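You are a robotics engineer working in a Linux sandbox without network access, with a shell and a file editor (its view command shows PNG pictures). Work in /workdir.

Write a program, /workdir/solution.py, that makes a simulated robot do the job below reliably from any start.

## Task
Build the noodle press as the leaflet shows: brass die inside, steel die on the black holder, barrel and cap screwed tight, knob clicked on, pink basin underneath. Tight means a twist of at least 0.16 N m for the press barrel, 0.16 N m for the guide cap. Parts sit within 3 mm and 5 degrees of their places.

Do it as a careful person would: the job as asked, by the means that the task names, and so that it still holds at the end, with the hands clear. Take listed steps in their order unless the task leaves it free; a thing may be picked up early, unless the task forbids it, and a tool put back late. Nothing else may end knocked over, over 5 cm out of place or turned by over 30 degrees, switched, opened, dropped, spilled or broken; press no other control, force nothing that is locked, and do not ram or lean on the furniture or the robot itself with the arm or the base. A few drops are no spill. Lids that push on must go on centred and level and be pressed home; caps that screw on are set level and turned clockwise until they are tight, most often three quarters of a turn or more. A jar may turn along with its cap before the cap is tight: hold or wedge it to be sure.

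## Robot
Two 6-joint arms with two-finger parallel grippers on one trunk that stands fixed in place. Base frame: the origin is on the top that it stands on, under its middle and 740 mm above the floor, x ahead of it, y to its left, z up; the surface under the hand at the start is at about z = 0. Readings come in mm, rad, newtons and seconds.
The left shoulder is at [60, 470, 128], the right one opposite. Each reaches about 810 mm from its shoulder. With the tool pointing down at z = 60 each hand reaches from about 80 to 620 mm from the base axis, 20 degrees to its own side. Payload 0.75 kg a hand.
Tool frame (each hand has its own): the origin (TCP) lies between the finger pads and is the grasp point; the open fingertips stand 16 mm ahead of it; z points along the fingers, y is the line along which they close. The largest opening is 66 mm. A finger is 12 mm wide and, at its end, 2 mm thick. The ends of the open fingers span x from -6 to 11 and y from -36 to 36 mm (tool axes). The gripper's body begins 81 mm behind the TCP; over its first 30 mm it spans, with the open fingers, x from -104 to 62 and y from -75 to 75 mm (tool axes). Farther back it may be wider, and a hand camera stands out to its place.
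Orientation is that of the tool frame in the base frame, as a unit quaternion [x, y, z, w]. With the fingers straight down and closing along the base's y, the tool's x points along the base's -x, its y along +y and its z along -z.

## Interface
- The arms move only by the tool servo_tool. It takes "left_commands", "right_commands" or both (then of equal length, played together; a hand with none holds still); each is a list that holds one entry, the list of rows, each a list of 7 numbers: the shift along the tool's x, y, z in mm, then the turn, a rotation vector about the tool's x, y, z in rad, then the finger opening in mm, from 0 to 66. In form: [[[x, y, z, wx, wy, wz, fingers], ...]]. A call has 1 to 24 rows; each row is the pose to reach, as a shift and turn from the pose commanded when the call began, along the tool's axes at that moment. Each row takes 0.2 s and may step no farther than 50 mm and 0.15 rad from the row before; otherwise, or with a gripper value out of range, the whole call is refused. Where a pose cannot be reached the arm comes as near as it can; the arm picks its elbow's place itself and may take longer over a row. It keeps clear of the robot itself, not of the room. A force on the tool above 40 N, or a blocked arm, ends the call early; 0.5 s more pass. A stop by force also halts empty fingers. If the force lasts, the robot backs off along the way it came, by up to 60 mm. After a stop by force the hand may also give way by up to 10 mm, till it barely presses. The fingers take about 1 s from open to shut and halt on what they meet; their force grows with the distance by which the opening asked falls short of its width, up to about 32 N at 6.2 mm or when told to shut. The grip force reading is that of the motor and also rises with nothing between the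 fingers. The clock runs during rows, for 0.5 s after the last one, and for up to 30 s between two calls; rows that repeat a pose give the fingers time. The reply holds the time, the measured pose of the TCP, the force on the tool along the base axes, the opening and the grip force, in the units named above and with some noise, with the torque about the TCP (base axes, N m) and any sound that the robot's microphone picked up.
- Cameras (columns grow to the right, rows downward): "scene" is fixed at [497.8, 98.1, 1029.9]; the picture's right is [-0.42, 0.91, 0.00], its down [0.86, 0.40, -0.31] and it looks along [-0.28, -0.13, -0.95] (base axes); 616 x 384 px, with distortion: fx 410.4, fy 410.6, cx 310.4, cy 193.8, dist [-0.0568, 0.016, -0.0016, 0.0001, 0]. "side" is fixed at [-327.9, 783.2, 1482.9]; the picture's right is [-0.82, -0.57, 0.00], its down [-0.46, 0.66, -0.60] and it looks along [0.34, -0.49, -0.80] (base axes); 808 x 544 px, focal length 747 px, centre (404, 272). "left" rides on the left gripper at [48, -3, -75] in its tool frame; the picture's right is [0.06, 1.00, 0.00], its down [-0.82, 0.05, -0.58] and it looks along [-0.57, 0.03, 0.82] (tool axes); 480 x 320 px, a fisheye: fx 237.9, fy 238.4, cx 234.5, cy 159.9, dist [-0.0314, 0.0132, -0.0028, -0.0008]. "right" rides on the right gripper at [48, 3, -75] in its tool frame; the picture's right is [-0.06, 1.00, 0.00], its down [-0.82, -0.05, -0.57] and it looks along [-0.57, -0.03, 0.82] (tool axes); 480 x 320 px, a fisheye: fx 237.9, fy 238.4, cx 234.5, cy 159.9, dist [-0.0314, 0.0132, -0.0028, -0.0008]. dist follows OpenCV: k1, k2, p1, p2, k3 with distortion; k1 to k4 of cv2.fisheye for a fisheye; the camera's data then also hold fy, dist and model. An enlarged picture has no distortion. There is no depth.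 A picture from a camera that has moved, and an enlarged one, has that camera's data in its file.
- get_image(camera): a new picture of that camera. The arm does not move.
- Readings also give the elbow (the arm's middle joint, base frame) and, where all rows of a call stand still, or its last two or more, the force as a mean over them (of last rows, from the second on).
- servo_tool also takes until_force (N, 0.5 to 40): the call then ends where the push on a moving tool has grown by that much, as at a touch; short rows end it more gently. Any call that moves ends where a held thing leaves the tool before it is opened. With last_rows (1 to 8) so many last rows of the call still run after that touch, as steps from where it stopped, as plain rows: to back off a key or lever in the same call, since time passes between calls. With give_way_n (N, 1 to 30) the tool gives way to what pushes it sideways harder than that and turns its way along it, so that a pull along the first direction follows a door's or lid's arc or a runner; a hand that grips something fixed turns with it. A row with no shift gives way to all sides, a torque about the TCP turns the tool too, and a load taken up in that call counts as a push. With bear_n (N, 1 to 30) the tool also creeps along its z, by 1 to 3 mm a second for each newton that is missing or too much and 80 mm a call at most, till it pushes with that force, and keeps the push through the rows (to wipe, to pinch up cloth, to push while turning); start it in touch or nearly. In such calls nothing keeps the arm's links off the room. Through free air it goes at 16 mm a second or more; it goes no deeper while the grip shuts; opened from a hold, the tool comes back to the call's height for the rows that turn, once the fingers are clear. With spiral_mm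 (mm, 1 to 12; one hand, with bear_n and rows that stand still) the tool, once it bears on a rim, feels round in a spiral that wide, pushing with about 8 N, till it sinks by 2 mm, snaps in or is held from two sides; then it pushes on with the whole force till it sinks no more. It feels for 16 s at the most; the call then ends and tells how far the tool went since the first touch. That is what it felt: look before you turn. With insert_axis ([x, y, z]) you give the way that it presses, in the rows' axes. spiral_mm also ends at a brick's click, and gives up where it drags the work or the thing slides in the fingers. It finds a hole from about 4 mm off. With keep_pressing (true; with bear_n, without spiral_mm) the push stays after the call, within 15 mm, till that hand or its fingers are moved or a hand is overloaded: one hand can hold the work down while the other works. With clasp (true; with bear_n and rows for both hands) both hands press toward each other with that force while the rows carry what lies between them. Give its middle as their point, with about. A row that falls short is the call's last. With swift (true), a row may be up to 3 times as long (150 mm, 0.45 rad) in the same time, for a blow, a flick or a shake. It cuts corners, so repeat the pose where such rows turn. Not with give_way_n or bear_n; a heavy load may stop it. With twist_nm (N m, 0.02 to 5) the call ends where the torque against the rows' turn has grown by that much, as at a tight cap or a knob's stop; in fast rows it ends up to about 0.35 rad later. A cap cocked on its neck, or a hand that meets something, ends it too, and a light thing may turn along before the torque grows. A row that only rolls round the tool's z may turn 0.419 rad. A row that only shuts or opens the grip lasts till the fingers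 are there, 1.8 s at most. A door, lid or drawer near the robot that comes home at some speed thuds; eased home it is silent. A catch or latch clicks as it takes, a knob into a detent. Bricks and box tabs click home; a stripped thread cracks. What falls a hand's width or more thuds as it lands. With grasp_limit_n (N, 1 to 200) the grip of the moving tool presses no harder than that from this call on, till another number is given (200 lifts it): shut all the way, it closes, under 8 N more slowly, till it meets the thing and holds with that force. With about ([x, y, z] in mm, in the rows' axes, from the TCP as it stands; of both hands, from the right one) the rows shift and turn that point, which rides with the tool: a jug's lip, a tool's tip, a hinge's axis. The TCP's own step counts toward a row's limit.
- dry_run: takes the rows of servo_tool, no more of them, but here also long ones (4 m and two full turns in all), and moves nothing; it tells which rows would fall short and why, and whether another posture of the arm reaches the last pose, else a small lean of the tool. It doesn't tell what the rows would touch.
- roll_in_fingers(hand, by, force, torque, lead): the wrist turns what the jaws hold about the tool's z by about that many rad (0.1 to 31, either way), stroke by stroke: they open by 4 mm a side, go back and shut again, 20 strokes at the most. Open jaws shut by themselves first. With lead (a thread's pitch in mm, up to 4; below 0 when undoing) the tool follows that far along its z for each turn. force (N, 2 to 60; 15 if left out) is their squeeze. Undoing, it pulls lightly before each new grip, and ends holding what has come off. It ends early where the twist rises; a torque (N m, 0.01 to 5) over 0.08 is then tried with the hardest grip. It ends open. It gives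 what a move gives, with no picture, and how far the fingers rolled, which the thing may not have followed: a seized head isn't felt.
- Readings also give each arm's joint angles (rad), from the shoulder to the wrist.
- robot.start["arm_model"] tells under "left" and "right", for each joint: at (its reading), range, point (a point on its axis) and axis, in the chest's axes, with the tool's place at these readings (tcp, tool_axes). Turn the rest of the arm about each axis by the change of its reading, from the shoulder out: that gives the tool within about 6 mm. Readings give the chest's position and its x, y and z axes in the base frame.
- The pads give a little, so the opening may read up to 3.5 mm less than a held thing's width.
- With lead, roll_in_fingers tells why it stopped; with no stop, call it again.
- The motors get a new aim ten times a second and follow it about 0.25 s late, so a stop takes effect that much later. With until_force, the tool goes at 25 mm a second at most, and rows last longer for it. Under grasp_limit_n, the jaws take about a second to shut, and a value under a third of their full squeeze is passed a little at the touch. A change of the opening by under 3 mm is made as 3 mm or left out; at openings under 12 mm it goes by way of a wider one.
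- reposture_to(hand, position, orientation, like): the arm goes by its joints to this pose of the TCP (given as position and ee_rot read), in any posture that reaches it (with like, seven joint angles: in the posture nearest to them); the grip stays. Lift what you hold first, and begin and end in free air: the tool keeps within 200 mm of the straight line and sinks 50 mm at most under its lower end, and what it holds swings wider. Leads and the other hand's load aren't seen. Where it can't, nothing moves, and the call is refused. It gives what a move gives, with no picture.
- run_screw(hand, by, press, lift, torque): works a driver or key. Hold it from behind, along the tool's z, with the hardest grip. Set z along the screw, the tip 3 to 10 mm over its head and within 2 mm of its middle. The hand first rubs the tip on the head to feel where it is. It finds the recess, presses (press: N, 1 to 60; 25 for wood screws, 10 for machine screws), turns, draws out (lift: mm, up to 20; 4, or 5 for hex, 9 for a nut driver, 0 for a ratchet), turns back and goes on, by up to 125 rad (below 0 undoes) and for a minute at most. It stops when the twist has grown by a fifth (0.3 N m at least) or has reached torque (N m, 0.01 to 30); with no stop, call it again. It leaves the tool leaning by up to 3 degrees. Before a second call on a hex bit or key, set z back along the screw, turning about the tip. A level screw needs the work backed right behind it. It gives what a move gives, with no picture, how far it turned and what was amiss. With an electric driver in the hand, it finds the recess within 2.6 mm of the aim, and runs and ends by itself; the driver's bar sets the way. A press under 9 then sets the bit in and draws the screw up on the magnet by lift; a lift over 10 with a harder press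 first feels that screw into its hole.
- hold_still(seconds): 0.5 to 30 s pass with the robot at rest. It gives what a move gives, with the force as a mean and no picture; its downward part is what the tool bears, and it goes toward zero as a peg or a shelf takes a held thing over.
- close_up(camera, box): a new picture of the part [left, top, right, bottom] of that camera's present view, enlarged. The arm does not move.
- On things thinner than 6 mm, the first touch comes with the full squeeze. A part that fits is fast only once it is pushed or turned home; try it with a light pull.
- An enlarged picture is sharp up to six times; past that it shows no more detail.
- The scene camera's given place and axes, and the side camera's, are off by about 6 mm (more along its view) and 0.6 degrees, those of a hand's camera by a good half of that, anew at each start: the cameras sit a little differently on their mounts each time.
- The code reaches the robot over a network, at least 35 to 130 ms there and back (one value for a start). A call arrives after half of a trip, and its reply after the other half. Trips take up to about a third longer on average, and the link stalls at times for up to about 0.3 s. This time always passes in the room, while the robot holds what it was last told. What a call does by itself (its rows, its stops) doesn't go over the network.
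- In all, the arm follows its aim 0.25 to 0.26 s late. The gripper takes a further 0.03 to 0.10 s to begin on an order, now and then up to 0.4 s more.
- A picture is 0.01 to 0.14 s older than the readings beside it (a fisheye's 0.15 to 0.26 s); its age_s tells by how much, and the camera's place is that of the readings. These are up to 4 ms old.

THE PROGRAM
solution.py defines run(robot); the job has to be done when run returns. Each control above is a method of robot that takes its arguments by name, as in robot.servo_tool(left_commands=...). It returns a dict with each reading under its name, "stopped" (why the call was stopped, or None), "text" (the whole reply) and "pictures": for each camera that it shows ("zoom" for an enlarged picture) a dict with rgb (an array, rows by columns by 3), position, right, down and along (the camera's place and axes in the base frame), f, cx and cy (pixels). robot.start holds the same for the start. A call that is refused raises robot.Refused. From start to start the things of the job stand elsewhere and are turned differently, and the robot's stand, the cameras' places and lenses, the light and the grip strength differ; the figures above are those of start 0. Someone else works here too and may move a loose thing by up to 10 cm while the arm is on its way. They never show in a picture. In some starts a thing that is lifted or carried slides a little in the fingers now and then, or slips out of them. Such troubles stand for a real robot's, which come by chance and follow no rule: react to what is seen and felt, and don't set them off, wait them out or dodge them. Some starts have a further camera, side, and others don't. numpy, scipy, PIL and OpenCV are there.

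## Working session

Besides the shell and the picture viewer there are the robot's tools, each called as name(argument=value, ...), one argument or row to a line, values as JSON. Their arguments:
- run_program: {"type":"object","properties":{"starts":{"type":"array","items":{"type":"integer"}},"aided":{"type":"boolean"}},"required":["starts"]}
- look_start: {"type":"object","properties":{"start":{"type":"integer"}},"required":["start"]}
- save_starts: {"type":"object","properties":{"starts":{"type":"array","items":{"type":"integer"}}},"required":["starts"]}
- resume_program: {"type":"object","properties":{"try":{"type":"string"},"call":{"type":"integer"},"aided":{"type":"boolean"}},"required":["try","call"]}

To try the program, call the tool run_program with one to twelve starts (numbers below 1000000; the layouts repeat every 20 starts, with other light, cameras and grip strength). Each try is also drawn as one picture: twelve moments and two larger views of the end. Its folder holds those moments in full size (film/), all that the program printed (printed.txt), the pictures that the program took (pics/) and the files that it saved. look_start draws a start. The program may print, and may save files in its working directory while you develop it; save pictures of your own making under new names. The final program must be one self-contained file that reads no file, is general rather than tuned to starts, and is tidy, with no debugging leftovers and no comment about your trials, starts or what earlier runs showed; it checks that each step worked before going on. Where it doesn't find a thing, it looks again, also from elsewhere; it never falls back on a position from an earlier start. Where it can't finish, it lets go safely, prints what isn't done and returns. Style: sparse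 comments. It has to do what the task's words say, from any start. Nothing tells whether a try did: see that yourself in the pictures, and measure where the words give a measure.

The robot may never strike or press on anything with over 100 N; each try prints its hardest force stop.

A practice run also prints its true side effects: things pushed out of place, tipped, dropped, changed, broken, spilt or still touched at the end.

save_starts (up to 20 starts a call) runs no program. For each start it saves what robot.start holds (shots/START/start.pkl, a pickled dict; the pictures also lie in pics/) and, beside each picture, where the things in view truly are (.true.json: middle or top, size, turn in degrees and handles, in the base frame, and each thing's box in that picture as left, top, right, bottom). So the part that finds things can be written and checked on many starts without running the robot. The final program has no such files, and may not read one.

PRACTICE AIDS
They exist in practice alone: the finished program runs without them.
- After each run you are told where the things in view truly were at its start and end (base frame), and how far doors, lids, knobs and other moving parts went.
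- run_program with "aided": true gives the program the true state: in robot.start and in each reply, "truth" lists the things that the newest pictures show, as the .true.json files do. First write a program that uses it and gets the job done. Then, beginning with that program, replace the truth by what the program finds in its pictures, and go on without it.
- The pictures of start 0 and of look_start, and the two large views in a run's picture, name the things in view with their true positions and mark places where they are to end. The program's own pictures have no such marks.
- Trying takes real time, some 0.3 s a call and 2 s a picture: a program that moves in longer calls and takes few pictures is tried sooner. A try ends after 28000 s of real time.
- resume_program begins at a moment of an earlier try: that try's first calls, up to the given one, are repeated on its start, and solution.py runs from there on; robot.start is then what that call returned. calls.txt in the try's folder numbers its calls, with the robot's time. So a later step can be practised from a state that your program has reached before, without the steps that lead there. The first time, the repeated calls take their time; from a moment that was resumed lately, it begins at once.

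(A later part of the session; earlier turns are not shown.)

```bash
cd /workdir && cat src/e_bench.py
```

```text
# ---------------------------------------------------------------- the bench

def red_rings(view):
    P = table_grid((40, 560), (-260, 260), 84, 2)
    x, y = np.mgrid[-46:47:2, -46:47:2]
    r = np.hypot(x, y)
    band = (r > 24) & (r < 36)
    kernel = (1.0 * band - (r < 20) - ((r > 39) & (r < 45) & (x < 20))) / band.sum()
    return [P[i] for i in peaks(cv2.filter2D(colour_share(view, P, "red"), -1, kernel), 0.25, 20, 3)]


def best_fit(fits):
    return max(fits, key=lambda seen: seen.share, default=Fit(ORIGIN, 0.0, None))


class Bench:
    """What stands where, and how that is found out."""

    def __init__(self, robot):
        self.arms = Arm(robot, "right"), Arm(robot, "left")
        self.cameras = [FixedCamera(robot, name) for name in ("scene", "side") if name in robot.start["pictures"]]
        self.parts = Basin(), SteelDie(), BrassDie(), Barrel(), Plunger(), Cap(), Knob()
        self.model, self.stand = Stand(), None
        self.backdrop = Leaflet().solids(frame(400 * X), 2000)

    def other(self, arm):
        return self.arms[arm is self.arms[0]]

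    def missing(self):
        return [part for part in self.parts if part.pose is None and all(arm.held is not part for arm in self.arms)]

    def fixtures(self, *without):
        stand = [] if self.stand is None else self.model.solids(self.stand)
        mounted = [solid for part in self.parts if part.mounted and part not in without for solid in part.solids(part.pose)]
        return [table, *robot_solids(), *self.backdrop, *stand, *mounted]

    def loose(self, *without):
        return [solid for part in self.parts if part.pose is not None and not part.mounted and part not in without
                for solid in part.solids(part.pose)]

    def solids(self, arm, *without):
        """All that an arm must keep clear of, with the room that missing parts may take."""
        unsure = [cylinder(ORIGIN, 2000, 0, 130) if part.last is None else cylinder(frame(part.last * [1, 1, 0]), 170, 0, max(part.height, 60))
                  for part in self.missing()]
        return [*self.fixtures(*without), *self.loose(*without), *unsure, self.other(arm).solid()]

    def screens(self, view, *without):
        """What may hide a part in a view."""
        held = view.camera.held if view.tool is not None else None
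        return [*self.fixtures(*without)[1:], *self.loose(*without),
                *(held.solids(view.tool @ view.camera.holding) if held and held not in without else [])]

    def park(self, *arms):
        for arm in arms or self.arms:
            if not arm.parked:
                arm.go(arm.park, self.solids(arm))

    # --- the stand

    def survey(self):
        for arm in self.arms:
            arm.follow(arm.paced([arm.joints, arm.raised(arm.joints, 70), arm.park]))
            arm.find_fingers(arm.look().pic)
        for view in self.overviews([np.array([x, 0, 50]) for x in (300, 200, 400)]):
            seen = self.see_stand(view)
            if seen.share > 0.6:
                break
        else:
            raise Trouble("the stand is not in sight")
        self.stand = frame(seen.pose[:3, 3] * [1, 1, 0])
        self.backdrop = Leaflet().solids(shifted(self.stand, 215 * X), 2000)
        pics = [(arm, pic) for arm in self.arms for pic in self.calibrate(arm)]
        self.stand = shifted(self.stand, -np.mean([arm.errors[12:15] for arm in self.arms], 0) * [1, 1, 0])
        for arm in self.arms:
            arm.base_doubt = 3
            arm.refit(self.stand)
            note("errors", arm.side, arm.errors[:6] / DEG, arm.errors[12:18])
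        note("stand", self.stand[:3, 3])
        for camera in self.cameras:
            seen = self.see_stand(camera.look())
            if seen.share > 0.6:
                camera.correction = self.stand @ inv(seen.pose)
        self.see_leaflet([arm.view(pic) for arm, pic in pics] + [camera.look() for camera in self.cameras])
        for arm in self.arms:
            arm.view(arm.look().pic)

    def see_stand(self, view):
        fits = []
        for place in red_rings(view):
            T = frame(place * [1, 1, 0])
            if view.tool is None:
                zoom = view.camera.zoom(view, carry(T, Stand.middle), 170)
                fits.append(fit([zoom], self.model, T, [10, 10, 6, 0.008, 0.008, 0.02], [10, 6, 4, 2.5]))
            else:
                fits.append(fit([view], self.model, T, [20, 20, 15, 0.06, 0.06, 0.06], [16, 12, 8, 5, 3, 2]))
            note("see stand", fits[-1].share, fits[-1].pose[:3, 3], rotvec(fits[-1].pose) / DEG, show=(zoom if view.tool is None else view, self.model, fits[-1].pose, ()))
            if fits[-1].share > 0.7:
                break
        return best_fit(fits)

    def calibrate(self, arm):
        """Looks at the stand from postures that differ as much as may be."""
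        self.park(self.other(arm))
        done, pics = [], []
        for far in (330, 290, 250, 220, 220, 220, 260, 300, 240):
            postures = arm.viewpoints(carry(self.stand, Stand.middle), far, self.solids(arm), sides=(-0.25, 0, 0.25) if done else (0,))
            postures = postures[np.abs(postures[:, 5]) < 1.6]
            if not len(postures) or len(arm.sightings) >= 6:
                continue
            apart = np.linalg.norm((postures[:, None] - done) * [3, 2, 2, 1.5, 1.5, 0.7], axis=2).min(1) if done else -np.abs(postures[:, 5])
            done.append(postures[apart.argmax()])
            arm.go(done[-1], self.solids(arm))
            view = arm.look()
            if not arm.knows_fingers:
                arm.find_fingers(view.pic)
            seen = self.see_stand(view)
            if seen.share > 0.6:
                arm.calibrate(view, seen, self.stand)
            pics.append(view.pic)
        self.park(arm)
        if len(arm.sightings) < 3:
            raise Trouble(f"the {arm.side} hand's camera doesn't make out the stand")
        return pics

    def see_leaflet(self, views):
        E = Leaflet().edges(None)
        poses = np.array([self.stand @ frame((x, y, 0), rot(yaw * DEG * Z))
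                          for x in range(200, 310, 4) for y in range(-140, 170, 6) for yaw in range(-10, 11, 2)])
        inner, outer = (np.swapaxes(poses[:, :3, :3] @ (E[:, :3] + d * E[:, 6:9]).T, 1, 2) + poses[:, None, :3, 3] for d in (-4, 4))
        score = 0
        for view in views:
            a, b = view.project(inner), view.project(outer)
            score += (np.tanh(contrast(view.sample(a) - view.sample(b), E[:, 9:]) / 0.2) * view.inside(a) * view.inside(b)).mean(1) / len(views)
        note("leaflet", score.max(), poses[score.argmax()][:3, 3], rotvec(poses[score.argmax()])[2] / DEG)
        if score.max() > 0.12:
            self.backdrop = Leaflet().solids(poses[score.argmax()], 220)

    def sight(self, arm):
        """Takes a picture and corrects the arm's pose by the stand in it."""
        views = [arm.look()]
        others = [solid for part in self.parts if part.pose is not None and part not in self.model.fixed for solid in part.solids(part.pose)]
        others += arm.held.solids(views[0].tool @ arm.holding) if arm.held else []
        if len(visible_edges(views[0], self.model, self.stand, others)) < 150:
            views.append(arm.zoom(views[0], carry(self.stand, NECK), 300))
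        seen = fit(views, self.model, self.stand, [4, 4, 4, 0.012, 0.012, 0.012], [6, 4, 2.5, 1.5], others)
        note("sight", seen.share, carry(seen.pose, NECK) - carry(self.stand, NECK), rotvec(seen.pose) / DEG, len(views), show=(views[-1], self.model, seen.pose, others))
        if seen.share > 0.5:
            arm.calibrate(views[0], seen, self.stand)
        return arm.view(views[0].pic)

    # --- the parts

    def lookouts(self, place, far, leans=(-0.25, 0, 0.25)):
        """Brings each empty hand in turn to where its camera has a free view of a place."""
        for arm in sorted(self.arms, key=lambda arm: np.linalg.norm(arm.shoulder - place)):
            postures = [] if arm.held else arm.viewpoints(place, far, self.solids(arm), leans)
            if len(postures):
                screens = [*self.fixtures(), *self.loose()]
                P = place + np.array(circle_of(8, 22))
                P = P[distance(screens, P) > 2]
                covered = [hidden(screens, P, eye, 0).sum() for eye in (arm.pose_at(postures) @ arm.mount)[:, :3, 3]]
                self.park(self.other(arm))
                arm.opening = 66
                arm.go(postures[(np.abs(postures[:, 3:] - [0, 1.2, 0]).sum(1) + covered).argmin()], self.solids(arm))
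                yield arm

    def overviews(self, places):
        """Pictures from the fixed cameras, then from a hand over each place."""
        for camera in self.cameras:
            self.park()
            yield camera.look()
        for place in places:
            for arm in self.lookouts(place, 290):
                yield arm.look()
                break

    def measure(self, arm, part, view, T, spread, reach, axes=np.eye(3)):
        zoom, others = arm.zoom(view, carry(T, part.middle), part.size + reach), self.screens(view, part)
        seen = part.locate(zoom, T, spread, reach, others, axes)
        note("measure", part.name, seen.share, carry(seen.pose, part.middle) - carry(T, part.middle), swing(T[:3, 2], seen.pose[:3, 2]) / DEG, show=(zoom, part, seen.pose, others))
        return seen

    def inspect(self, part, *arms):
        """Looks whether a part sits in its place: from where the given arms are, then from afar."""
        seat, fits = self.stand @ frame(part.seat), []
        guess, sure = (seat, 0.7) if part.pose is None else (part.pose, 0.55)
        part.last = carry(guess, part.middle)
        for arm in chain(arms, self.lookouts(carry(seat, part.middle), 150 + part.size, (0, 0.25, 0.5))):
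            fits.append(self.measure(arm, part, self.sight(arm), guess, [4, 4, 3, 0.04, 0.04, 0.04], 8))
            note("inspect", part.name, carry(inv(seat) @ fits[-1].pose, part.hold * Z) - part.hold * Z, tilt(fits[-1].pose) / DEG)
            if fits[-1].share > sure and part.sits(inv(seat) @ fits[-1].pose):
                part.pose, part.mounted = part.rested(fits[-1].pose), True
                return True
        part.pose, part.mounted = best_fit(fits).pose if best_fit(fits).share > sure else None, False
        return False

    def find(self, *views):
        """Finds the missing parts, in the given views if it can."""
        sweep = [np.array([x, y, 0]) for x, y in ((130, -170), (330, -250), (130, 170), (330, 250), (500, -300), (500, 300), (120, 0),
                                                  (0, -230), (0, 230), (300, -450), (300, 450), (300, 0))]
        for part in self.missing():
            if part.last is not None and np.linalg.norm((part.last - carry(self.stand, part.seat))[:2]) < 40:
                last, views = part.last, ()
                self.inspect(part)
                part.last = last
        places = [part.last * [1, 1, 0] for part in self.missing() if part.last is not None] + sweep
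        for view in chain(views, self.overviews(places)) if self.missing() else ():
            spotted = [(part, self.spot(view, part)) for part in sorted(self.missing(), key=lambda part: -part.height * part.radius)]
            if view.tool is None:
                view.camera.before = view.camera.before or view
            for part, seen in spotted:
                if part.last is not None and seen.share > (0.15 if view.tool is None else 0.3):
                    self.examine(part, carry(seen.pose, part.anchor))
            if not self.missing():
                return
        if self.missing():
            raise Trouble("not found: " + ", ".join(part.name for part in self.missing()))

    def spot(self, view, part):
        """The best fit for a part in a view. One that was never seen before is taken on it."""
        others, fits = self.screens(view, part), []
        for place in blobs(view, view.camera.before if part.last is not None else None, part.colour, *part.patch):
            if distance(others, place) > 3 and best_fit(fits).share < 0.7:
                fits.append(self.recognise(view, part, place, part.tilts, 0.015 if view.tool is None else 0.04))
        if part.last is None and best_fit(fits).share > 0.52:
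            part.pose = self.grounded(part, best_fit(fits).pose)
        return best_fit(fits)

    def examine(self, part, place):
        """Looks from near by how a part lies; it may lean on something."""
        fits, tilts = [], [*part.tilts, *(degrees for degrees in range(20, 180, 23) if min(abs(degrees - np.array(part.tilts))) > 12)]
        for arm in self.lookouts(place, 170 + part.size, (0.25, 0.5)):
            fits.append(self.recognise(arm.look(), part, place, tilts, 0.12))
            if fits[-1].share > 0.75:
                break
        if best_fit(fits).share > 0.55:
            part.pose = self.grounded(part, best_fit(fits).pose)

    def recognise(self, view, part, place, tilts, wobble):
        """The best fit for a part near a place, at any of some tilts."""
        fits, others = [], self.screens(view, part)
        view = view.camera.zoom(view, place, part.size + 30 + np.linalg.norm(part.middle - part.anchor))
        for degrees in tilts:
            guesses = [part.resting(place, degrees, yaw) for yaw in np.arange(0, 360 if degrees % 180 else 1, 15) * DEG]
            guesses = [self.grounded(part, shifted(T, (place - carry(T, part.anchor)) * [1, 1, 0])) for T in guesses]
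            T, _ = max((slide(view, Outline(part), T, others, 22) for T in guesses), key=lambda result: result[1])
            sight = carry(T, part.middle) - view.eye
            T = shifted(T, sight * (guesses[0][2, 3] - T[2, 3]) / sight[2])
            T, share, information = part.locate(view, T, [6, 6, 1.5 if view.tool is None else 5, wobble, wobble, 0.15], 0, others)
            share *= min(1, part.exposed(view, T, others) / 0.85) ** 2 * (distance(others, carry(T, part.balls()[:, :3])).min() > -6)
            fits.append(Fit(T, share - (0.1 if part.last is None else 0.02) * (degrees != tilts[0]) - 0.03 * (degrees not in part.tilts), information))
            note("recognise", part.name, degrees, share, carry(T, part.middle), show=(view, part, T, others))
            if share > 0.9:
                break
        return best_fit(fits)

    def grounded(self, part, T):
        """The pose, lowered onto the table or the stand's plate if it is near that."""
        floor = 4 * (self.model.solids(self.stand)[0](carry(T, part.middle) * [1, 1, 0] + Z) < 0)
        return shifted(T, (floor - part.lowest(T)) * Z) if abs(part.lowest(T) - floor) < 7 else T
```

```bash
cd /workdir && cat src/f_job.py
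```

```text
# ---------------------------------------------------------------- handling

def backed(T, d):
    return T @ frame(-d * Z)


def spun(T, angles):
    """A pose at each of some turns about its own z."""
    return T @ np.array([frame(R=rot(a * Z)) for a in angles])


def yaws(T, step=10):
    """A turned part's pose at each turn about its axis, from the one with its y level."""
    start = np.arctan2(T[2, 1], T[2, 0]) if abs(T[2, 2]) < 0.9 else -np.arctan2(T[1, 0], T[0, 0])
    return spun(T, start + np.arange(0, 360, step) * DEG)


def overhead(part, T, tool):
    """How far the tool has to back off for its fingertips to be clear of a part."""
    top = carry(T, part.balls()[:, :3])[:, 2].max()
    return np.clip((top + 10 - carry(tool, 16 * Z)[2]) / max(-tool[2, 2], 0.1), 20, 55)


class Handling(Bench):
    """Taking parts up and putting them down."""

    def rate(self, arm, part, stages, width, spare=1.0, without=()):
        """The cost of each choice of tool poses, one for each stage, that the arm passes in turn."""
        q = np.stack([arm.joints_for(tools) for tools in stages], 1)
        room = arm.room(q).min(1) - 9 * (np.ptp(q, axis=1).max(1) > 1.2)
        cost = 4 * np.maximum(0, 0.3 - room) + 0.15 * np.abs(q[:, 0, 3]) + 0.1 * np.abs(q[:, 0, 5]) + arm.wariness(q).max(1)
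        cost[(room < 0.04 * spare - 0.04) | (backed(stages[0], 100)[:, 2, 3] < 45)] = np.inf
        ok = np.isfinite(cost)
        if ok.any():
            balls = hand_balls(width)
            fixed, loose = (arm.clearances(q[ok], solids, balls).min(1) for solids in (self.fixtures(part), self.loose(part, *without)))
            tips = np.r_[np.clip(balls[:, 2] + 40, 0, 50) / 3, np.zeros(8)]
            crowding = 0.1 * np.maximum(0, 20 - np.minimum(fixed + tips, loose).min(1))
            cost[ok] += np.where(np.minimum(fixed, loose - 1.5).min(1) > 2.5 * spare, crowding, np.inf)
        return cost

    def rate_grasps(self, arm, part, tools, **options):
        stages = [tools, backed(tools, 30), backed(tools, 60), backed(tools, 85), shifted(tools, 50 * Z)]
        return self.rate(arm, part, stages, part.opening, **options)

    def takes(self, arm, part, T, G, **options):
        """The tool's best pose for a grasp on a part that rests at T, and its cost."""
        tools = yaws(T) @ G
        cost = self.rate_grasps(arm, part, tools, **options)
        return tools[cost.argmin()], cost.min()

    def lose(self, part, T):
        part.pose, part.last, part.mounted = None, carry(T, part.middle), False
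        raise Trouble(f"the {part.name} is not where it should be")

    def review(self, arm, view, part):
        """Looks whether the loose things round a part are where they were."""
        for other in self.parts:
            if other is not part and other.pose is not None and not other.mounted and gap(other.pose, part.pose)[0] < 170:
                exposed = other.exposed(view, other.pose, self.screens(view, other))
                if exposed > 0.6:
                    seen = self.measure(arm, other, view, other.pose, [15, 15, 2, 0.02, 0.02, 0.15], 20)
                    if seen.share > 0.55:
                        other.pose = self.grounded(other, other.rested(seen.pose))
                    elif exposed > 0.95 and seen.share < 0.35:
                        self.lose(other, other.pose)

    def pick(self, arm, part, G):
        tool, T = self.takes(arm, part, part.pose, G)[0], part.pose
        over, wobble = overhead(part, T, tool), 0.02 if part.last is None else 0.05
        self.park(self.other(arm))
        arm.opening = part.opening
        arm.go(arm.joints_for(backed(tool, over + 35)), self.solids(arm))
        for reach in (16, 6, 4):
            view = arm.look()
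            seen = self.measure(arm, part, view, T, [reach, reach, 4, wobble, wobble, 0.15], reach)
            if seen.share < 0.5:
                self.lose(part, T)
            T = min(yaws(part.rested(seen.pose), 2), key=lambda U: gap(U @ G, tool)[1])
            part.pose, tool = self.grounded(part, T), T @ G
            if reach == 16:
                self.review(arm, view, part)
                if np.isinf(self.rate_grasps(arm, part, (part.pose @ inv(T) @ tool)[None], spare=0)[0]):
                    raise Trouble(f"the way to the {part.name} is too tight")
                arm.move(backed(tool, over))
            elif reach == 6:
                arm.move(tool)
        arm.settle(tool, part.pad, 1.5, 1.5, 5)
        holding = inv(arm.pose) @ T
        arm.grip(0)
        note("gripped", arm.width, arm.reply[arm.side + "_finger_force"], carry(holding, part.hold * Z) - carry(inv(G), part.hold * Z))
        if not part.fills(arm.width):
            arm.grip(part.opening)
            self.lose(part, T)
        holding[1, 3] -= (holding @ G)[1, 3]
        arm.held, arm.holding, part.pose, part.mounted, part.turns = part, holding, None, False, 0.0
        arm.move(shifted(arm.pose, self.headroom(arm) * Z))
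        self.check_hold(arm, arm.look())

    def headroom(self, arm):
        """How far the held part can be lifted straight up."""
        P = carry(arm.pose @ arm.holding, arm.held.balls(48)[:, :3])
        lifts = np.arange(0, 51, 5)
        room = distance(self.model.solids(self.stand)[:4], P + lifts[:, None, None] * Z).min(1)
        blocked = lifts[room < min(room[0] - 1, 3)]
        return blocked[0] - 15 if len(blocked) and blocked[0] > 15 else 3 if len(blocked) else 50

    def check_hold(self, arm, view):
        """Measures how the part sits in the fingers; it may have slid down in them."""
        part, T, axes = arm.held, view.tool @ arm.holding, view.tool[:3, :3]
        fits = [self.measure(arm, part, view, T, [3, 2, 3, 0.03, 0.08, 0.03], 4, axes)]
        for drop in (0, 15, 30):
            if best_fit(fits).share < 0.66 and drop < part.height / 2:
                fits.append(self.measure(arm, part, view, shifted(T, -drop * Z), [10, 2, 10, 0.05, 0.3, 0.05], 12, axes))
        if best_fit(fits).share < 0.5:
            raise Trouble(f"the {part.name} is not seen in the fingers")
        arm.holding = inv(view.tool) @ best_fit(fits).pose

    def release(self, arm):
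        part = arm.held
        arm.follow([arm.joints])
        part.pose, arm.held = arm.pose @ arm.holding, None
        arm.grip(min(66, part.across + 14))
        arm.move(backed(arm.pose, 30))

    def free_places(self, part):
        """Places with room all round, the handiest first."""
        P = table_grid((100, 460), (-380, 381), 10, 20).reshape(-1, 3)
        room = distance([*self.fixtures(part)[1:], *self.loose(part), self.model.keep_free(self.stand)], P) - part.size
        score = np.minimum(room, 60) - 0.15 * np.hypot(P[:, 0] - 240, np.abs(P[:, 1]) - 240)
        places = []
        for place in P[room > 20][np.argsort(-score[room > 20])]:
            if all(np.linalg.norm(place - other) > 75 for other in places):
                places.append(place)
        return places

    def rests(self, part):
        """Poses in which a part may be put down, upright ones first."""
        places = self.free_places(part)
        return [part.resting(place, degrees, yaw * DEG) for degrees in sorted(part.tilts) if degrees < 180
                for place in places[:10 if degrees else None] for yaw in range(0, 360 if degrees else 1, 30)]

    def put_down(self, arm, rests):
        part = arm.held
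        for T in rests:
            tool, cost = self.takes(arm, part, T, inv(arm.holding), spare=0)
            if np.isfinite(cost):
                break
        else:
            raise Trouble(f"no place to put the {part.name} down")
        self.park(self.other(arm))
        arm.go(arm.joints_for(shifted(tool, 50 * Z)), self.solids(arm))
        arm.move(shifted(tool, 8 * Z))
        arm.move(shifted(tool, -4 * Z), 4)
        self.release(arm)
        part.pose = self.grounded(part, part.pose)


# ---------------------------------------------------------------- the job

class Job(Handling):

    def mounts(self, arm, part, G, **options):
        """The tool's best pose at a part's seat, the way to it, and its cost."""
        tools, choices = yaws(self.stand @ frame(part.seat)) @ G, [(None, None, np.inf)]
        for way in part.ways_in():
            steps = np.vstack([np.linspace(a, b, 3)[:2] for a, b in zip(way, way[1:])])
            if distance(self.loose(part), carry(self.stand, part.seat + part.balls()[:, :3] + steps[:, None])).min() > 8:
                cost = self.rate(arm, part, [tools, backed(tools, 25), *(shifted(tools, step) for step in steps)], part.across + 12, **options)
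                choices.append((tools[cost.argmin()], way, cost.min()))
        return min(choices, key=lambda choice: choice[2])

    def holds(self, part):
        """The arms and grasps with which a part can be set on its seat, the best first."""
        rated = [(dislike + self.mounts(arm, part, G)[2], arm, G) for G, dislike in part.grasps() for arm in self.arms]
        return sorted((hold for hold in rated if np.isfinite(hold[0])), key=lambda hold: hold[0])

    def best_hold(self, part, T, holds, **options):
        least, best = np.inf, None
        for cost, arm, G in holds:
            if cost < least:
                cost += self.takes(arm, part, T, G, **options)[1]
                if cost < least:
                    least, best = cost, (arm, G)
        return best

    def shift(self, part, rests):
        """Moves a part to the first of some resting poses that one grasp can bring it to."""
        rated = [(dislike + self.takes(arm, part, part.pose, G)[1], arm, G) for G, dislike in part.other_grasps() for arm in self.arms]
        holds = sorted((hold for hold in rated if np.isfinite(hold[0])), key=lambda hold: hold[0])
        for T in rests if holds else ():
            hold = self.best_hold(part, T, holds)
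            if hold:
                note("SHIFT", part.name, hold[0].side, T[:3, 3], tilt(T) / DEG)
                self.pick(hold[0], part, hold[1])
                self.put_down(hold[0], [T, *self.rests(part)])
                return True
        return False

    def fetch(self, part):
        """Takes a part up in a way that can set it on; moves it or its neighbours first if need be."""
        for _ in range(5):
            holds = self.holds(part)
            hold = self.best_hold(part, part.pose, holds)
            if hold:
                note("PLAN", part.name, hold[0].side, 180 - tilt(hold[1]) / DEG, len(holds))
                self.pick(hold[0], part, hold[1])
                return hold[0]
            good = [hold for hold in holds if hold[0] < holds[0][0] + 1.3]
            handy = (T for T in self.rests(part) if self.best_hold(part, T, good))
            righter = (T for T in self.rests(part) if tilt(T) < tilt(part.pose) - 0.5)
            if self.shift(part, chain(handy, righter)):
                continue
            crowded = part.pose if holds else self.stand @ frame(part.seat)
            others = [other for other in self.parts if other is not part and not other.mounted and gap(other.pose, crowded)[0] < 220]
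            if not any(self.shift(other, [T for T in self.rests(other) if gap(T, crowded)[0] > 230])
                       for other in sorted(others, key=lambda other: gap(other.pose, crowded)[0])):
                break
        raise Trouble(f"no way to bring the {part.name} to its place")

    # --- setting on

    def upright(self, arm, foot):
        """The tool's pose, with the least turn, that holds the part upright with its foot at a place."""
        T = arm.pose @ arm.holding
        return frame(foot, rot(swing(T[:3, 2], Z)) @ T[:3, :3]) @ inv(arm.holding)

    def align(self, arm, foot):
        """Brings the held part's foot to a place, till a picture shows it there."""
        for _ in range(4):
            self.check_hold(arm, self.sight(arm))
            note("off", arm.foot - foot, tilt(arm.pose @ arm.holding) / DEG)
            if np.hypot(*(arm.foot - foot)[:2]) < 1.1 and abs(arm.foot[2] - foot[2]) < 3.5 and tilt(arm.pose @ arm.holding) < 1.8 * DEG:
                break
            arm.settle(self.upright(arm, foot), arm.holding[:3, 3], 0.9, 3)

    def lower(self, arm, foot):
        """Lowers the held part in short steps, and feels for the way where it is caught."""
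        while arm.foot[2] > foot[2] + 4:
            start = arm.foot[2]
            arm.settle(self.upright(arm, np.r_[foot[:2], max(foot[2], start - 16)]), arm.holding[:3, 3], 1.8, 4, 2)
            if arm.foot[2] > start - 1:
                if arm.foot[2] < foot[2] + 7:
                    return
                arm.bear(6, 3, spiral_mm=4)
                note("FELT", start, arm.foot)
                if arm.foot[2] > start - 3:
                    raise Trouble(f"the {arm.held.name} is caught on its way down")

    def pass_gate(self, arm, seat, gate):
        """Lines the part up over a tight place and lowers it through; where it is caught, it tries anew."""
        part = arm.held
        goal, through = (gate - 12, gate - 5) if gate > 20 else (-4, part.slack)
        for aside in (0, 0, 1.5, -1.5, 3, -3):
            place = seat + aside * unit(np.cross(arm.pose[:3, 1], Z))
            self.align(arm, place + (gate + 5) * Z)
            arm.move(self.upright(arm, place + goal * Z), 5)
            for feel in (False, True)[:1 if isinstance(part, Plunger) else 2]:
                if feel:
                    arm.bear(3, 5, spiral_mm=4)
                self.check_hold(arm, self.sight(arm))
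                note("GATE", gate, feel, arm.foot - seat, tilt(arm.pose @ arm.holding) / DEG, arm.reply[arm.side + "_wrist_force"])
                if arm.foot[2] < seat[2] + through:
                    return
        raise Trouble(f"the {part.name} is caught on its way down")

    def over_seat(self, arm):
        return np.hypot(*(arm.foot - carry(self.stand, arm.held.seat))[:2]) < 20

    def mount(self, arm, part):
        seat = carry(self.stand, part.seat)
        if not self.over_seat(arm):
            tool, way, cost = self.mounts(arm, part, inv(arm.holding), spare=0)
            if np.isinf(cost):
                raise Trouble(f"no way to set the {part.name} on")
            arm.go(arm.joints_for(shifted(tool, way[0])), self.solids(arm))
            self.check_hold(arm, self.sight(arm))
            for step in way[1:-1]:
                arm.move(self.upright(arm, seat + step))
        for gate in part.gates:
            if arm.foot[2] > seat[2] + gate - 12:
                self.lower(arm, seat + (gate + 5) * Z)
                self.pass_gate(arm, seat, gate)
        if arm.foot[2] > seat[2] + part.slack:
            self.lower(arm, seat + 12 * Z)
            arm.move(self.upright(arm, seat - 3 * Z), 5)
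        if isinstance(part, Basin):
            self.align(arm, seat)

    # --- fastening

    def plan_strokes(self, part):
        """The arm, the grasp and the turns about the neck (first, last, and where the hand comes in) for long strokes with little lean."""
        choices, angles, seat = [], -np.arange(0, 720, 10) * DEG, self.stand @ frame(part.seat)
        for arm in self.arms:
            for lean in range(-40, 41, 5):
                G = part.grasp(lean, part.turning)
                tools = spun(seat, angles[:36]) @ G
                good = np.tile(np.isfinite(self.rate(arm, part, [tools, shifted(tools, -6 * Z)], 66, spare=2)), 2)
                entry = np.tile(np.isfinite(self.rate(arm, part, [tools, backed(tools, overhead(part, seat, tools[0]))], 66)), 2)
                q = np.tile(arm.joints_for(tools), (2, 1))
                for first in np.flatnonzero(good[:36]):
                    last = first
                    while last < first + 24 and good[last + 1] and np.abs(q[last + 1] - q[last]).max() < 0.5:
                        last += 1
                    if last > first + 3 and entry[first:last - 2].any():
                        cost = 12 / (last - first) + abs(lean) / 30 - 0.1 * arm.room(q[first:last + 1]).min()
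                        choices.append((cost, arm, G, *angles[[first, last, first + entry[first:].argmax()]]))
        if not choices:
            raise Trouble(f"no way to turn the {part.name}")
        return min(choices, key=lambda choice: choice[0])[1:]

    def straddle(self, arm, part, tool):
        """Brings the open fingers down round a part on the press."""
        above = backed(tool, overhead(part, part.pose, tool))
        self.park(self.other(arm))
        arm.opening = 66
        arm.go(arm.joints_for(above), self.solids(arm))
        for _ in range(3):
            self.sight(arm)
            arm.settle(above, part.pad, 1.2, 4, 5)
            arm.move(tool, 8)
            self.sight(arm)
            note("straddle", (arm.pose - tool)[:3, 3], arm.reply[arm.side + "_wrist_force"])
            if gap(arm.pose, tool)[0] < 6:
                return
            arm.move(above)
        raise Trouble(f"the fingers don't get round the {part.name}")

    def screw(self, part):
        arm, G, first, last, entry = self.plan_strokes(part)
        note("strokes", arm.side, 180 - tilt(G) / DEG, first / DEG, last / DEG, entry / DEG)
        middle = (first + last) / 2

        def tool(angle, sink=0.0):
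            depth = min(part.turns * PITCH + sink, part.seat[2] - part.tight)
            return self.stand @ frame(part.seat - depth * Z, rot(angle * Z)) @ G

        def arc(a, b, lead=0.0):
            angles = np.linspace(a, b, int(abs(b - a) / 0.12) + 2)[1:]
            return arm.joints_for(np.array([tool(angle, lead * (a - angle) / (2 * np.pi)) for angle in angles]))

        def reached():
            return middle + wrap(rotvec(inv(self.stand) @ arm.pose @ inv(G))[2] - middle)

        self.straddle(arm, part, tool(entry))
        start, tight = entry, False
        while not tight and part.turns < 5:
            arm.settle(tool(start), part.pad, 1.3, 2.5, 4)
            arm.grip(0)
            if not part.fills(arm.width):
                arm.grip(66)
                self.lose(part, part.pose)
            stopped = arm.follow(arc(start, last, PITCH), rest=False, twist_nm=0.3)
            note("stroke", part.turns, arm.width, reached() / DEG, arm.twist, arm.reply[arm.side + "_wrist_force"], stopped)
            tight = bool(stopped) and self.tighten(arm, carry(arm.aim, inv(G)[:3, 3]))
            part.turns += (start - reached()) / (2 * np.pi)
            if not tight:
                arm.follow([arm.joints])
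            elif part.turns < 0.7:
                arm.follow(arc(reached(), start, PITCH))
            arm.grip(66)
            start = entry if tight else first
            arm.follow(arc(reached(), start))
            self.sight(arm)
            note("back", (arm.pose - tool(start))[:3, 3])
        arm.move(backed(arm.pose, overhead(part, part.pose, arm.pose) - 6))
        seen = self.measure(arm, part, self.sight(arm), self.stand @ frame(part.tight * Z), [1.5, 1.5, 4, 0.03, 0.03, 0.01], 6)
        note("screwed", tight, part.turns, seen.pose[2, 3] - part.tight, tilt(seen.pose) / DEG)
        low = tight and part.turns > 2.4 or seen.pose[2, 3] < part.tight + 3.2
        if not (tight and low):
            part.pose, part.mounted, part.turns = seen.pose, low or tight and part.turns > 0.7, part.turns * tight
            raise Trouble(f"the {part.name} doesn't screw down")
        part.pose, part.fast = self.stand @ frame(part.tight * Z), True
        self.model.fixed.append(part)

    def tighten(self, arm, axis):
        """Turns on in small steps till the twist is well over that asked for, with the wrist's friction."""
        for _ in range(10):
            arm.send([turned(arm.aim, -0.045 * Z, axis)] * 2)
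            note("tighten", arm.twist)
            if arm.twist > 0.45:
                return True
        return False

    def press(self, arm, forces):
        """Pushes down till the knob is heard to snap on, or the hand slides."""
        start = arm.pose[2, 3]
        for force in forces:
            if not arm.heard_snap and arm.pose[2, 3] > start - 8:
                arm.bear(force, 10)
                note("press", force, arm.pose[2, 3] - start, arm.reply[arm.side + "_wrist_force"])
        return arm.heard_snap

    def push_home(self, part):
        """Presses the knob on with the tips of the shut fingers."""
        grasps = [(abs(lean) / 20, arm, part.grasp(lean, part.height + 13)) for lean in range(-40, 41, 5) for arm in self.arms]
        hold = self.best_hold(part, part.pose, sorted(grasps, key=lambda hold: hold[0]))
        if not hold:
            raise Trouble(f"no way to press the {part.name}")
        arm, tool = hold[0], self.takes(hold[0], part, part.pose, hold[1])[0]
        tool = shifted(tool, (part.pose[:3, 3] - carry(tool, TIP)) * [1, 1, 0])
        self.park(self.other(arm))
        arm.opening, arm.heard_snap = 0, False
        arm.go(arm.joints_for(shifted(tool, 25 * Z)), self.solids(arm))
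        self.sight(arm)
        arm.settle(tool, TIP, 1.5, 2.5, 4)
        arm.bear(5, 8)
        part.fast = self.press(arm, (18, 23, 28))
        arm.move(shifted(tool, 15 * Z))
        arm.grip(66)
        part.fast = part.fast or self.inspect(part, arm) and part.pose[2, 3] < part.seat[2] + 0.7
        if not part.fast:
            raise Trouble(f"the {part.name} doesn't click on")

    # --- the whole

    def fit_part(self, part):
        if not part.mounted:
            arm = self.fetch(part)
            arm.heard_snap = False
            self.mount(arm, part)
            if isinstance(part, Knob):
                part.mounted = part.fast = self.press(arm, (15, 18, 21))
            self.release(arm)
            if not part.done and not self.inspect(part, arm):
                raise Trouble(f"the {part.name} doesn't sit right")
        if not part.fast:
            self.screw(part) if part.tight else self.push_home(part)

    def withdraw(self, arm):
        """Takes the held part off the press again, by the way it came."""
        part = arm.held
        with suppress(Trouble):
            self.check_hold(arm, arm.look())
        if not self.over_seat(arm):
            return arm.follow(arm.paced([arm.joints, arm.raised(arm.joints, 10)]))
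        places = [carry(self.stand, part.seat + np.array(way[-2::-1])) for way in part.ways_in()]
        ways = [arm.joints_for(np.array([shifted(arm.pose, P - arm.foot) for P in way])) for way in places]
        way = max(ways, key=lambda way: min(arm.clearance(way[-1], self.solids(arm)), 100 * arm.room(way).min()))
        for q in way:
            arm.move(arm.pose_at(q))

    def let_go(self):
        """Puts down what is held and draws the hands back."""
        for arm in self.arms:
            if arm.held:
                self.withdraw(arm)
                self.put_down(arm, self.rests(arm.held))
            elif arm.clearance(arm.joints, self.solids(arm)) < 20:
                arm.retreat(self.solids(arm))

    def complete(self, part):
        for attempt in range(8):
            try:
                if attempt:
                    self.let_go()
                if self.missing():
                    self.find(*(arm.look() for arm in self.arms if not arm.parked))
                return self.fit_part(part)
            except Trouble as trouble:
                note("TROUBLE", trouble); truth(NAMES[part.name]); print(len(DEV["robot"].log), trouble)
                reason = trouble
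                for arm in self.arms:
                    if not arm.parked and not self.missing():
                        arm.snags.append(arm.joints)
        raise reason

    def build(self):
        self.survey()
        self.find()
        for part in self.parts:
            self.complete(part)
            note("DONE", part.name); truth(NAMES[part.name])
        for part in self.parts[:2]:
            if not self.inspect(part):
                self.complete(part)


def run(robot):
    job = Job(robot)
    try:
        job.build()
    except (Trouble, robot.Refused) as trouble:
        print("Stopped:", trouble)
        with suppress(Trouble, robot.Refused):
            job.let_go()
    with suppress(Trouble, robot.Refused):
        job.park()
    undone = [part.name for part in job.parts if not part.done]
    print("Not done: " + ", ".join(undone) if undone else "The press is built.")
```

```bash
cd /workdir && cat dev/hooks.py dev/inject.py dev/x10.py dev/lg.sh dev/ed.py dev/ov.py dev/util.py dev/rec.py 2>/dev/null
```

```text
import pickle, time
np.set_printoptions(suppress=True, linewidth=200, precision=2)
NAMES = dict(zip(("basin", "steel die", "brass die", "barrel", "plunger", "cap", "knob"), ("noodle basin", "coarse die", "fine die", "press barrel", "press plunger", "guide cap", "wooden knob")))
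DEV = {}
def dev_overlay(view, model, T, others=()):
    E = visible_edges(view, model, T, others); im = view.rgb.copy()
    if len(E):
        sc = view.scale(carry(T, model.middle)); P, uv, n, off, f = seek_edges(view, E, T, max(2, .8 * sc))
        for u, g, ok in zip(uv, off, f): cv2.circle(im, tuple(int(round(x * 8)) for x in u), 8, (0, 255, 0) if ((ok > 0) & (abs(g) < max(.9, .3 * sc))).any() else (0, 80, 255), -1, cv2.LINE_AA, 3)
    return im[::-1, ::-1] if view.tool is not None else im
def note(*a, show=None):
    n = len(DEV["robot"].log) - 1
    if "log" not in DEV: DEV["log"] = open("log.txt", "w"); DEV["k"] = 0
    txt = " ".join(f"{x:.2f}" if isinstance(x, (float, np.floating)) else str(x) for x in a)
    if show is not None:
        v, m, T, o = show
        DEV.setdefault("fits", []).append(dict(n=n, kind=a[0], name=getattr(m, "name", "stand"), pic={k: x for k, x in v.pic.items() if k != "rgb"}, T=v.T, tool=v.tool, width=getattr(v.camera, "width", 0), pose=T, args=a[1:], held=getattr(getattr(v.camera, "held", None), "name", None), fixed=[p.name for p in getattr(m, "fixed", [])]))
        DEV["k"] += 1; cv2.imwrite(f"o{DEV['k']:04d}.jpg", dev_overlay(*show)[..., ::-1], [1, 80]); txt += f" #{DEV['k']}"
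    print(n, txt, file=DEV["log"], flush=True)
def said(r): return " / ".join(l for l in r["text"].split("\n") if not l.startswith(("t:", "left_", "right_", "chest", "left joints", "right joints", "stops so far")))[:300]
def truth(*names):
    for t in DEV["robot"].get_image(camera="scene").get("truth", []):
        if any(n in t["name"] for n in names): note("TRUTH", {k: v for k, v in t.items() if k not in ("size", "box")})
class Recorder:
    def __init__(s, robot):
        s.robot, s.start, s.Refused = robot, robot.start, robot.Refused
        s.log = [("start", {}, s.strip(robot.start))]
    def strip(s, r): return {**r, "pictures": {k: {a: b for a, b in p.items() if a != "rgb"} for k, p in r.get("pictures", {}).items()}}
    def __getattr__(s, name):
        def call(**kw):
            try: r = getattr(s.robot, name)(**kw)
            except s.Refused as e:
                s.log.append((name, kw, str(e))); raise
            s.log.append((name, kw, s.strip(r)))
            if name == "servo_tool" and said(r).strip(" /"): note("  >>", r["stopped"], said(r))
            return r
        return call
_run = run
def run(robot):
    r = DEV["robot"] = Recorder(robot); t = time.process_time()
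    try: _run(r)
    except Exception as e:
        import traceback
        print("CRASH", repr(e)[:300], [f"{f.name}:{f.lineno}" for f in traceback.extract_tb(e.__traceback__)][-5:])
    finally:
        note("END cpu", time.process_time() - t)
        pickle.dump(r.log, open("calls.pkl", "wb")); pickle.dump(DEV.get("fits"), open("fits.pkl", "wb"))

# dev only: opens the fingers in mid-carry to practise recovery
DROPS, _send, _build = {}, Arm.send, Job.build
def _inject_send(self, aims, opening=None, **options):
    part = self.held
    if part and opening is None and self.opening == 0 and part.name in DROPS and not options:
        DROPS[part.name] -= len(aims)
        if DROPS[part.name] < 0:
            k = min(len(aims), max(3, len(aims) + DROPS.pop(part.name)))
            seq = [*between(self.aim, aims[0], int(max(gap(self.aim, aims[0])[0] / 45, gap(self.aim, aims[0])[1] / 0.14)) + 1), *aims[1:k]][:24]
            rows = [[*map(float, D[:3, 3]), *map(float, rotvec(D)), 0.0] for D in inv(self.aim) @ np.array(seq)]
            for row in rows[-3:]: row[6] = float(min(66, part.across + 8))
            self.read(self.robot.servo_tool(**{self.side + "_commands": [rows]}))
            self.read(self.robot.servo_tool(**{self.side + "_commands": [[[0.0] * 7] * 2]}))
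            self.aim, self.adrift, self.held = self.motor_pose, True, None
            part.last = carry(self.pose @ self.holding, part.middle)
            raise Trouble(f"the {part.name} slipped out of the fingers (injected at {part.last.round()})")
    return _send(self, aims, opening, **options)
def _inject_build(self):
    r = np.random.default_rng(int(DEV["robot"].start["pictures"]["scene"]["rgb"].sum()))
    for i in r.choice(7, 3, replace=False):
        DROPS[self.parts[i].name] = int(r.integers(10, 30))
    _build(self)
Arm.send, Job.build = _inject_send, _inject_build

# dev only: drop parts on the way to the press, then find and fetch them again
def _true(part):
    for cam in ("scene", "left", "right"):
        for t in DEV["robot"].get_image(camera=cam).get("truth", []):
            if t["name"] == NAMES[part.name]: return t
def _drill(self):
    r = np.random.default_rng(int(DEV["robot"].start["pictures"]["scene"]["rgb"].sum()))
    self.survey(); self.find(); DROPS.clear()
    self.complete(self.parts[0])
    pool = list(self.parts[1:])
    if r.random() < 0.6: self.complete(pool.pop(0))
    for part in [pool[i] for i in r.permutation(len(pool))]:
        arm, story = None, []
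        for round_ in range(3):
            for attempt in range(5):
                try:
                    self.let_go()
                    if self.missing(): self.find(*(a.look() for a in self.arms if not a.parked))
                    t = _true(part) if round_ else None
                    if t: note("FOUND", part.name, carry(part.pose, part.middle), tilt(part.pose) / DEG, t["centre"], t["tilt"]); story.append(f"e{np.linalg.norm(carry(part.pose, part.middle) - t['centre']):.0f}/{tilt(part.pose) / DEG - t['tilt']:.0f}")
                    arm = self.fetch(part); break
                except Trouble as e:
                    note("TROUBLE", e); story.append(f"{len(DEV['robot'].log)}:" + str(e).replace("the " + part.name, "")[:22]); arm = None
                    if "not found" in str(e) or "no way to bring" in str(e): break
                    for a in self.arms:
                        if not a.parked and not self.missing(): a.snags.append(a.joints)
            if arm is None:
                story.append("FAIL"); t = _true(part)
                if part.pose is None: part.pose = frame(np.array(t["centre"] if t else [0, 2000, 0])) @ frame(R=rot((t["tilt"] if t else 0) * DEG * Y)) @ frame(-part.middle)
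                break
            try:
                if round_ == 2: self.put_down(arm, self.rests(part)); story.append("OK"); break
                tool, way, cost = self.mounts(arm, part, inv(arm.holding), spare=0)
                path = arm.route(arm.joints_for(shifted(tool, way[0])), self.solids(arm))
                DROPS[part.name] = int(r.integers(3, max(4, len(path) - 2)))
                arm.follow(path)
            except Trouble as e:
                DROPS.clear(); DEV["robot"].hold_still(seconds=3); t = _true(part); note("TROUBLE", e, t and t["centre"], t and t["tilt"])
                story.append(f"| {len(DEV['robot'].log)} z{part.last[2] if part.last is not None else 0:.0f}>" + (f"({t['centre'][0] - self.stand[0, 3]:.0f},{t['centre'][1] - self.stand[1, 3]:.0f},{t['centre'][2]:.0f})t{t['tilt']}" if t else "?"))
        print(part.name, *story)
        for a in self.arms: a.snags.clear()
Job.build = _drill
#!/bin/sh
# lg.sh RUN from to : filtered log between call numbers
grep -v -E "recognise|see stand|fingers (left|right)|errors|None stops so far${4:+|$4}" /workdir/runs/$1/log.txt | awk -v a=${2:-0} -v b=${3:-99999} '$1>=a && $1<=b' | sed -e 's/the commanded pose is now the measured one//g; s/(the readings are from after the stop)//' | cut -c1-${W:-170}
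def sub(p,*pairs):
    s=open('/workdir/src/'+p).read()
    for a,b in pairs:
        assert s.count(a)==1,(p,a,s.count(a))
        s=s.replace(a,b)
    open('/workdir/src/'+p,'w').write(s)
# ov.py RUN width n1 n2 a-b ... : sheet of overlays
from util import *
d=sys.argv[1]; w=int(sys.argv[2]); ns=[]
for a in sys.argv[3:]:
    ns+=list(range(int(a.split('-')[0]),int(a.split('-')[-1])+1))
ims=[cv2.imread(f'{d}/o{n:04d}.jpg')[...,::-1] for n in ns]
sheet('v/a.png',[cv2.resize(i,(w*i.shape[1]//max(i.shape[:2]),w*i.shape[0]//max(i.shape[:2])),interpolation=cv2.INTER_AREA) for i in ims],max(1,min(len(ims),1300//w)),ns)
import sys,glob,pickle,json; sys.path.insert(0,'/workdir/dev')
from core import *
np.set_printoptions(suppress=True,linewidth=200,precision=2)
def overlay(view,model,T,others=(),k=1,crop=None,flip=False,size=None):
    E=visible_edges(view,model,T,others); im=view.rgb
    if crop:
        c=view.project(carry(T,model.middle)); h=crop*view.scale(carry(T,model.middle)); k=size/(2*h); o=c-h
        im=cv2.warpAffine(im,np.array([[k,0,-o[0]*k],[0,k,-o[1]*k]]),(size,size),flags=cv2.INTER_CUBIC)
    else: o=np.zeros(2)-.5+.5/k; im=cv2.resize(im,None,fx=k,fy=k,interpolation=cv2.INTER_CUBIC)
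    im=np.ascontiguousarray(im)
    if len(E):
        sc=view.scale(carry(T,model.middle))
        P,uv,n,off,f=seek_edges(view,E,T,max(2,.8*sc))
        for u,g,ok in zip(uv,off,f):
            cv2.circle(im,tuple(int(round(x*8)) for x in (u-o)*k),8,(0,255,0) if ((ok>0)&(abs(g)<max(.9,.3*sc))).any() else (0,80,255),-1,cv2.LINE_AA,3)
    return im[::-1,::-1] if flip else im
def sheet(path,ims,cols,labels=None):
    h=max(i.shape[0] for i in ims); w=max(i.shape[1] for i in ims); rows=(len(ims)+cols-1)//cols
    M=np.zeros((rows*h,cols*w,3),np.uint8)
    for k,i in enumerate(ims):
        i=np.ascontiguousarray(i).copy()
        if labels: cv2.putText(i,str(labels[k]),(3,14),0,0.45,(255,0,255),1)
        M[k//cols*h:k//cols*h+i.shape[0],k%cols*w:k%cols*w+i.shape[1]]=i
    cv2.imwrite(path,M[...,::-1])
def loadpic(path):
    d=json.load(open(path+'.json')); d={k:(np.array(v) if isinstance(v,list) else v) for k,v in d.items()}
    d['rgb']=cv2.imread(path+'.png')[...,::-1].copy(); return d
class Replay:
    """plays back a recorded run"""
    class Refused(Exception): pass
    def __init__(s,d):
        s.d=d; s.log=pickle.load(open(d+'/calls.pkl','rb')); s.files=sorted(glob.glob(d+'/pics/*.png'),key=lambda f:(int(f.split('/')[-1].split('_')[0]),f)); s.n=0
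        s.start=s.log[0][2]
        for k,p in s.start['pictures'].items(): p['rgb']=cv2.imread(f'{d}/pics/000_{k}.png')[...,::-1].copy()
        s.files=[f for f in s.files if '/000_' not in f]; i=0
        for name,kw,r in s.log[1:]:
            if isinstance(r,dict):
                for k,p in r['pictures'].items(): p['file']=s.files[i]; i+=1
    def reply(s,n):
        r=s.log[n][2]
        if isinstance(r,str): raise s.Refused(r)
        return {**r,'pictures':{k:{**p,'rgb':cv2.imread(p['file'])[...,::-1].copy()} for k,p in r['pictures'].items()}}
    def __getattr__(s,name):
        def call(**kw):
            s.n+=1
            if s.n>=len(s.log) or s.log[s.n][0]!=name: raise SystemExit(f'replay ends at {s.n} {name}')
            return s.reply(s.n)
        return call

def fits(run):
    """the recorded fits of a run (index = overlay number - 1), each with a function that gives its View"""
    d='/workdir/runs/'+run; F=pickle.load(open(d+'/fits.pkl','rb')); R=Replay(d)
    pics=[p for _,_,r in R.log if isinstance(r,dict) for p in r['pictures'].values() if 'file' in p]
    for f in F:
        def view(f=f):
            file=f['pic'].get('file') or [p['file'] for p in pics if all(np.array_equal(p[k],f['pic'][k]) for k in ('position','along','cx','cy','f'))][-1]
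            return View({**f['pic'],'rgb':cv2.imread(file)[...,::-1].copy()},f['T'],f['tool'],Fingers(f['width']).shape(f['tool']) if f['tool'] is not None else ())
        f['view']=view
    return F
import pickle, time
class Recorder:
    def __init__(s, robot):
        s.robot, s.start, s.Refused = robot, robot.start, robot.Refused
        s.log = [("start", {}, s.strip(robot.start))]
    def strip(s, r): return {**r, "pictures": {k: {a: b for a, b in p.items() if a != "rgb"} for k, p in r.get("pictures", {}).items()}}
    def __getattr__(s, name):
        def call(**kw):
            try: r = getattr(s.robot, name)(**kw)
            except s.Refused as e:
                s.log.append((name, kw, str(e))); raise
            s.log.append((name, kw, s.strip(r))); return r
        return call
_run = run
def run(robot):
    r = Recorder(robot)
    try: _run(r)
    except Exception as e:
        import traceback
        print("CRASH", repr(e)[:300], [f"{f.name}:{f.lineno}" for f in traceback.extract_tb(e.__traceback__)][-5:])
    finally: pickle.dump(r.log, open("calls.pkl", "wb"))
```

```bash
cd /workdir && cat dev/slips.py; python dev/slips.py 030 031 032 033 034 035 036 037 038 2>&1 | tail -40; ls -d runs/04* | head -20
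```

```text
import pickle,glob,sys,re
for f in sorted(sum((glob.glob(f'/workdir/runs/{a}_start*/calls.pkl') for a in sys.argv[1:]),[])):
    L=pickle.load(open(f,'rb')); log=open(f[:-9]+'log.txt').read().split('\n')
    for k,l in enumerate(log):
        if 'TROUBLE' in l and 'slipped' in l:
            i=int(l.split()[0]); kw,r=L[i][1:]; side='left' if 'left_commands' in kw else 'right'
            t=re.sub(r"[\[\]{}',]|name|centre|foot_top_z|\.0",'',log[k+1])
            print(f[14:-10],i,side,r[side+'_position'],len(kw[side+'_commands'][0]),r['stopped'][:18] if r['stopped'] else None,t[10:])
032_start47 139 left [208.2, 123.4, 192.7] 14 stopped in row 7 ( : noodle basin : 132 101 27 yaw: -171 tilt: 5 : -3 57
032_start47 207 left [208.0, 187.5, 142.9] 11 stopped in row 11  : noodle basin : 197 187 24 yaw: -142 tilt: 1 : 0 48
034_start54 684 left [318.0, 42.8, 223.9] 10 None : wooden knob : 317 59 230 yaw: 121 tilt: 0 : 212 248
035_start47 199 right [270.5, -280.6, 66.9] 8 stopped in row 5 ( : fine die : 266 -282 8 yaw: -149 tilt: 0 : 0 15
035_start50 156 right [245.1, 14.6, 154.8] 20 stopped in row 10  : fine die : 312 5 12 yaw: 102 tilt: 180 : 4 19
035_start52 299 right [301.3, -35.4, 368.6] 18 stopped in row 12  : press plunger : 276 -269 14 yaw: -71 tilt: 98 : -24 52
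035_start54 234 left [310.9, 49.8, 214.3] 4 stopped in row 4 ( : press barrel : 317 60 134 yaw: 150 tilt: 0 : 91 176
035_start69 294 right [358.1, -262.4, 153.9] 8 stopped in row 7 ( : press plunger : 357 -266 63 yaw: 84 tilt: 0 : 0 125
037_start52 214 left [382.2, 213.7, 79.2] 8 stopped in row 6 ( : press barrel : 432 178 28 yaw: -39 tilt: 93 : -8 63
037_start78 412 right [242.3, -244.7, 94.9] 8 stopped in row 8 ( : guide cap : 231 -146 30 yaw: -93 tilt: 90 : -11 70
038_start102 343 right [363.5, -216.0, 70.8] 8 stopped in row 6 ( : guide cap : 361 -209 11 yaw: -108 tilt: 0 : 0 21
runs/040_start105
runs/040_start120
runs/040_start122
runs/040_start124
runs/040_start126
runs/040_start128
runs/040_start130
runs/040_start132
runs/041_start140
runs/041_start142
runs/041_start143
runs/041_start145
```

```bash
cd /workdir && for r in runs/040_* runs/041_*; do echo "== $r"; cut -c1-260 $r/printed.txt | grep -E "FAIL|reach|Stopped|Not done" | head -6; done; grep -h "out of reach" runs/041_*/log.txt | cut -c1-330 | head -8
```

```text
== runs/040_start105
269 the left arm was stopped: out of reach
280 the left arm was stopped: out of reach
290 the left arm was stopped: out of reach
301 the left arm was stopped: out of reach
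312 the left arm was stopped: out of reach
322 the left arm was stopped: out of reach
== runs/040_start120
Stopped: the cap is caught on its way down
Not done: cap, knob
== runs/040_start122
== runs/040_start124
Stopped: not found: brass die
Not done: brass die, barrel, plunger, cap, knob
== runs/040_start126
== runs/040_start128
Stopped: not found: plunger
Not done: plunger, cap, knob
== runs/040_start130
Stopped: no way to bring the plunger to its place
Not done: plunger, cap, knob
== runs/040_start132
== runs/041_start140
barrel | 254 z174>(67,128,43)t0 407:not found: barrel FAIL
plunger | 524 z145>(-219,-309,14)t98 e5/-1 565:no way to bring  to it FAIL
Not done: brass die, barrel, plunger, cap, knob
== runs/041_start142
plunger | 126 z205>(48,-293,14)t98 e4/-1 | 202 z182>(7,-369,14)t98 e5/-1 288:no way to bring  to it FAIL
brass die | 309 z166>(2,20,17)t180 360:not found: brass die FAIL
barrel | 560 z208>(-19,120,28)t93 698:not found: barrel FAIL
Not done: steel die, brass die, barrel, plunger, cap, knob
== runs/041_start143
plunger | 259 z229>(95,-121,16)t96 e761/-3 276: is not where it shoul 420:not found: plunger FAIL
barrel | 550 z289>(262,286,28)t93 e8/-0 | 592 z284>(313,572,28)t93 e11/-1 615:no way to bring  to it FAIL
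brass die | 634 z109>(61,-306,8)t180 e4/-1 | 686 z136>(-288,-4,21)t90 e6/-8 732:no way to bring  to it FAIL
Not done: brass die, barrel, plunger, cap, knob
== runs/041_start145
cap | 289 z240>(24,-121,27)t29 348:not found: cap FAIL
plunger | 368 z231>(-54,-292,14)t98 e6/-0 391:the right arm was stop e4/0 402:the right arm was stop e4/0 413:the right arm was stop e4/0 424:the right arm was stop e4/0 434:the right arm was stop FAIL
Not done: brass die, barrel, plunger, cap, knob
390   >> None right hand out of reach, approached as far as the arm can: row 1 (row 1: the arm would meet the robot's body; short by 4.0 mm and 0.0 rad)
390 TROUBLE the right arm was stopped: out of reach
401   >> None right hand out of reach, approached as far as the arm can: row 1 (row 1: the arm would meet the robot's body; short by 8.0 mm and 0.0 rad)
401 TROUBLE the right arm was stopped: out of reach
412   >> None right hand out of reach, approached as far as the arm can: row 1 (row 1: the arm would meet the robot's body; short by 6.0 mm and 0.0 rad)
412 TROUBLE the right arm was stopped: out of reach
423   >> None right hand out of reach, approached as far as the arm can: row 1 (row 1: the arm would meet the robot's body; short by 5.0 mm and 0.0 rad)
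423 TROUBLE the right arm was stopped: out of reach
```

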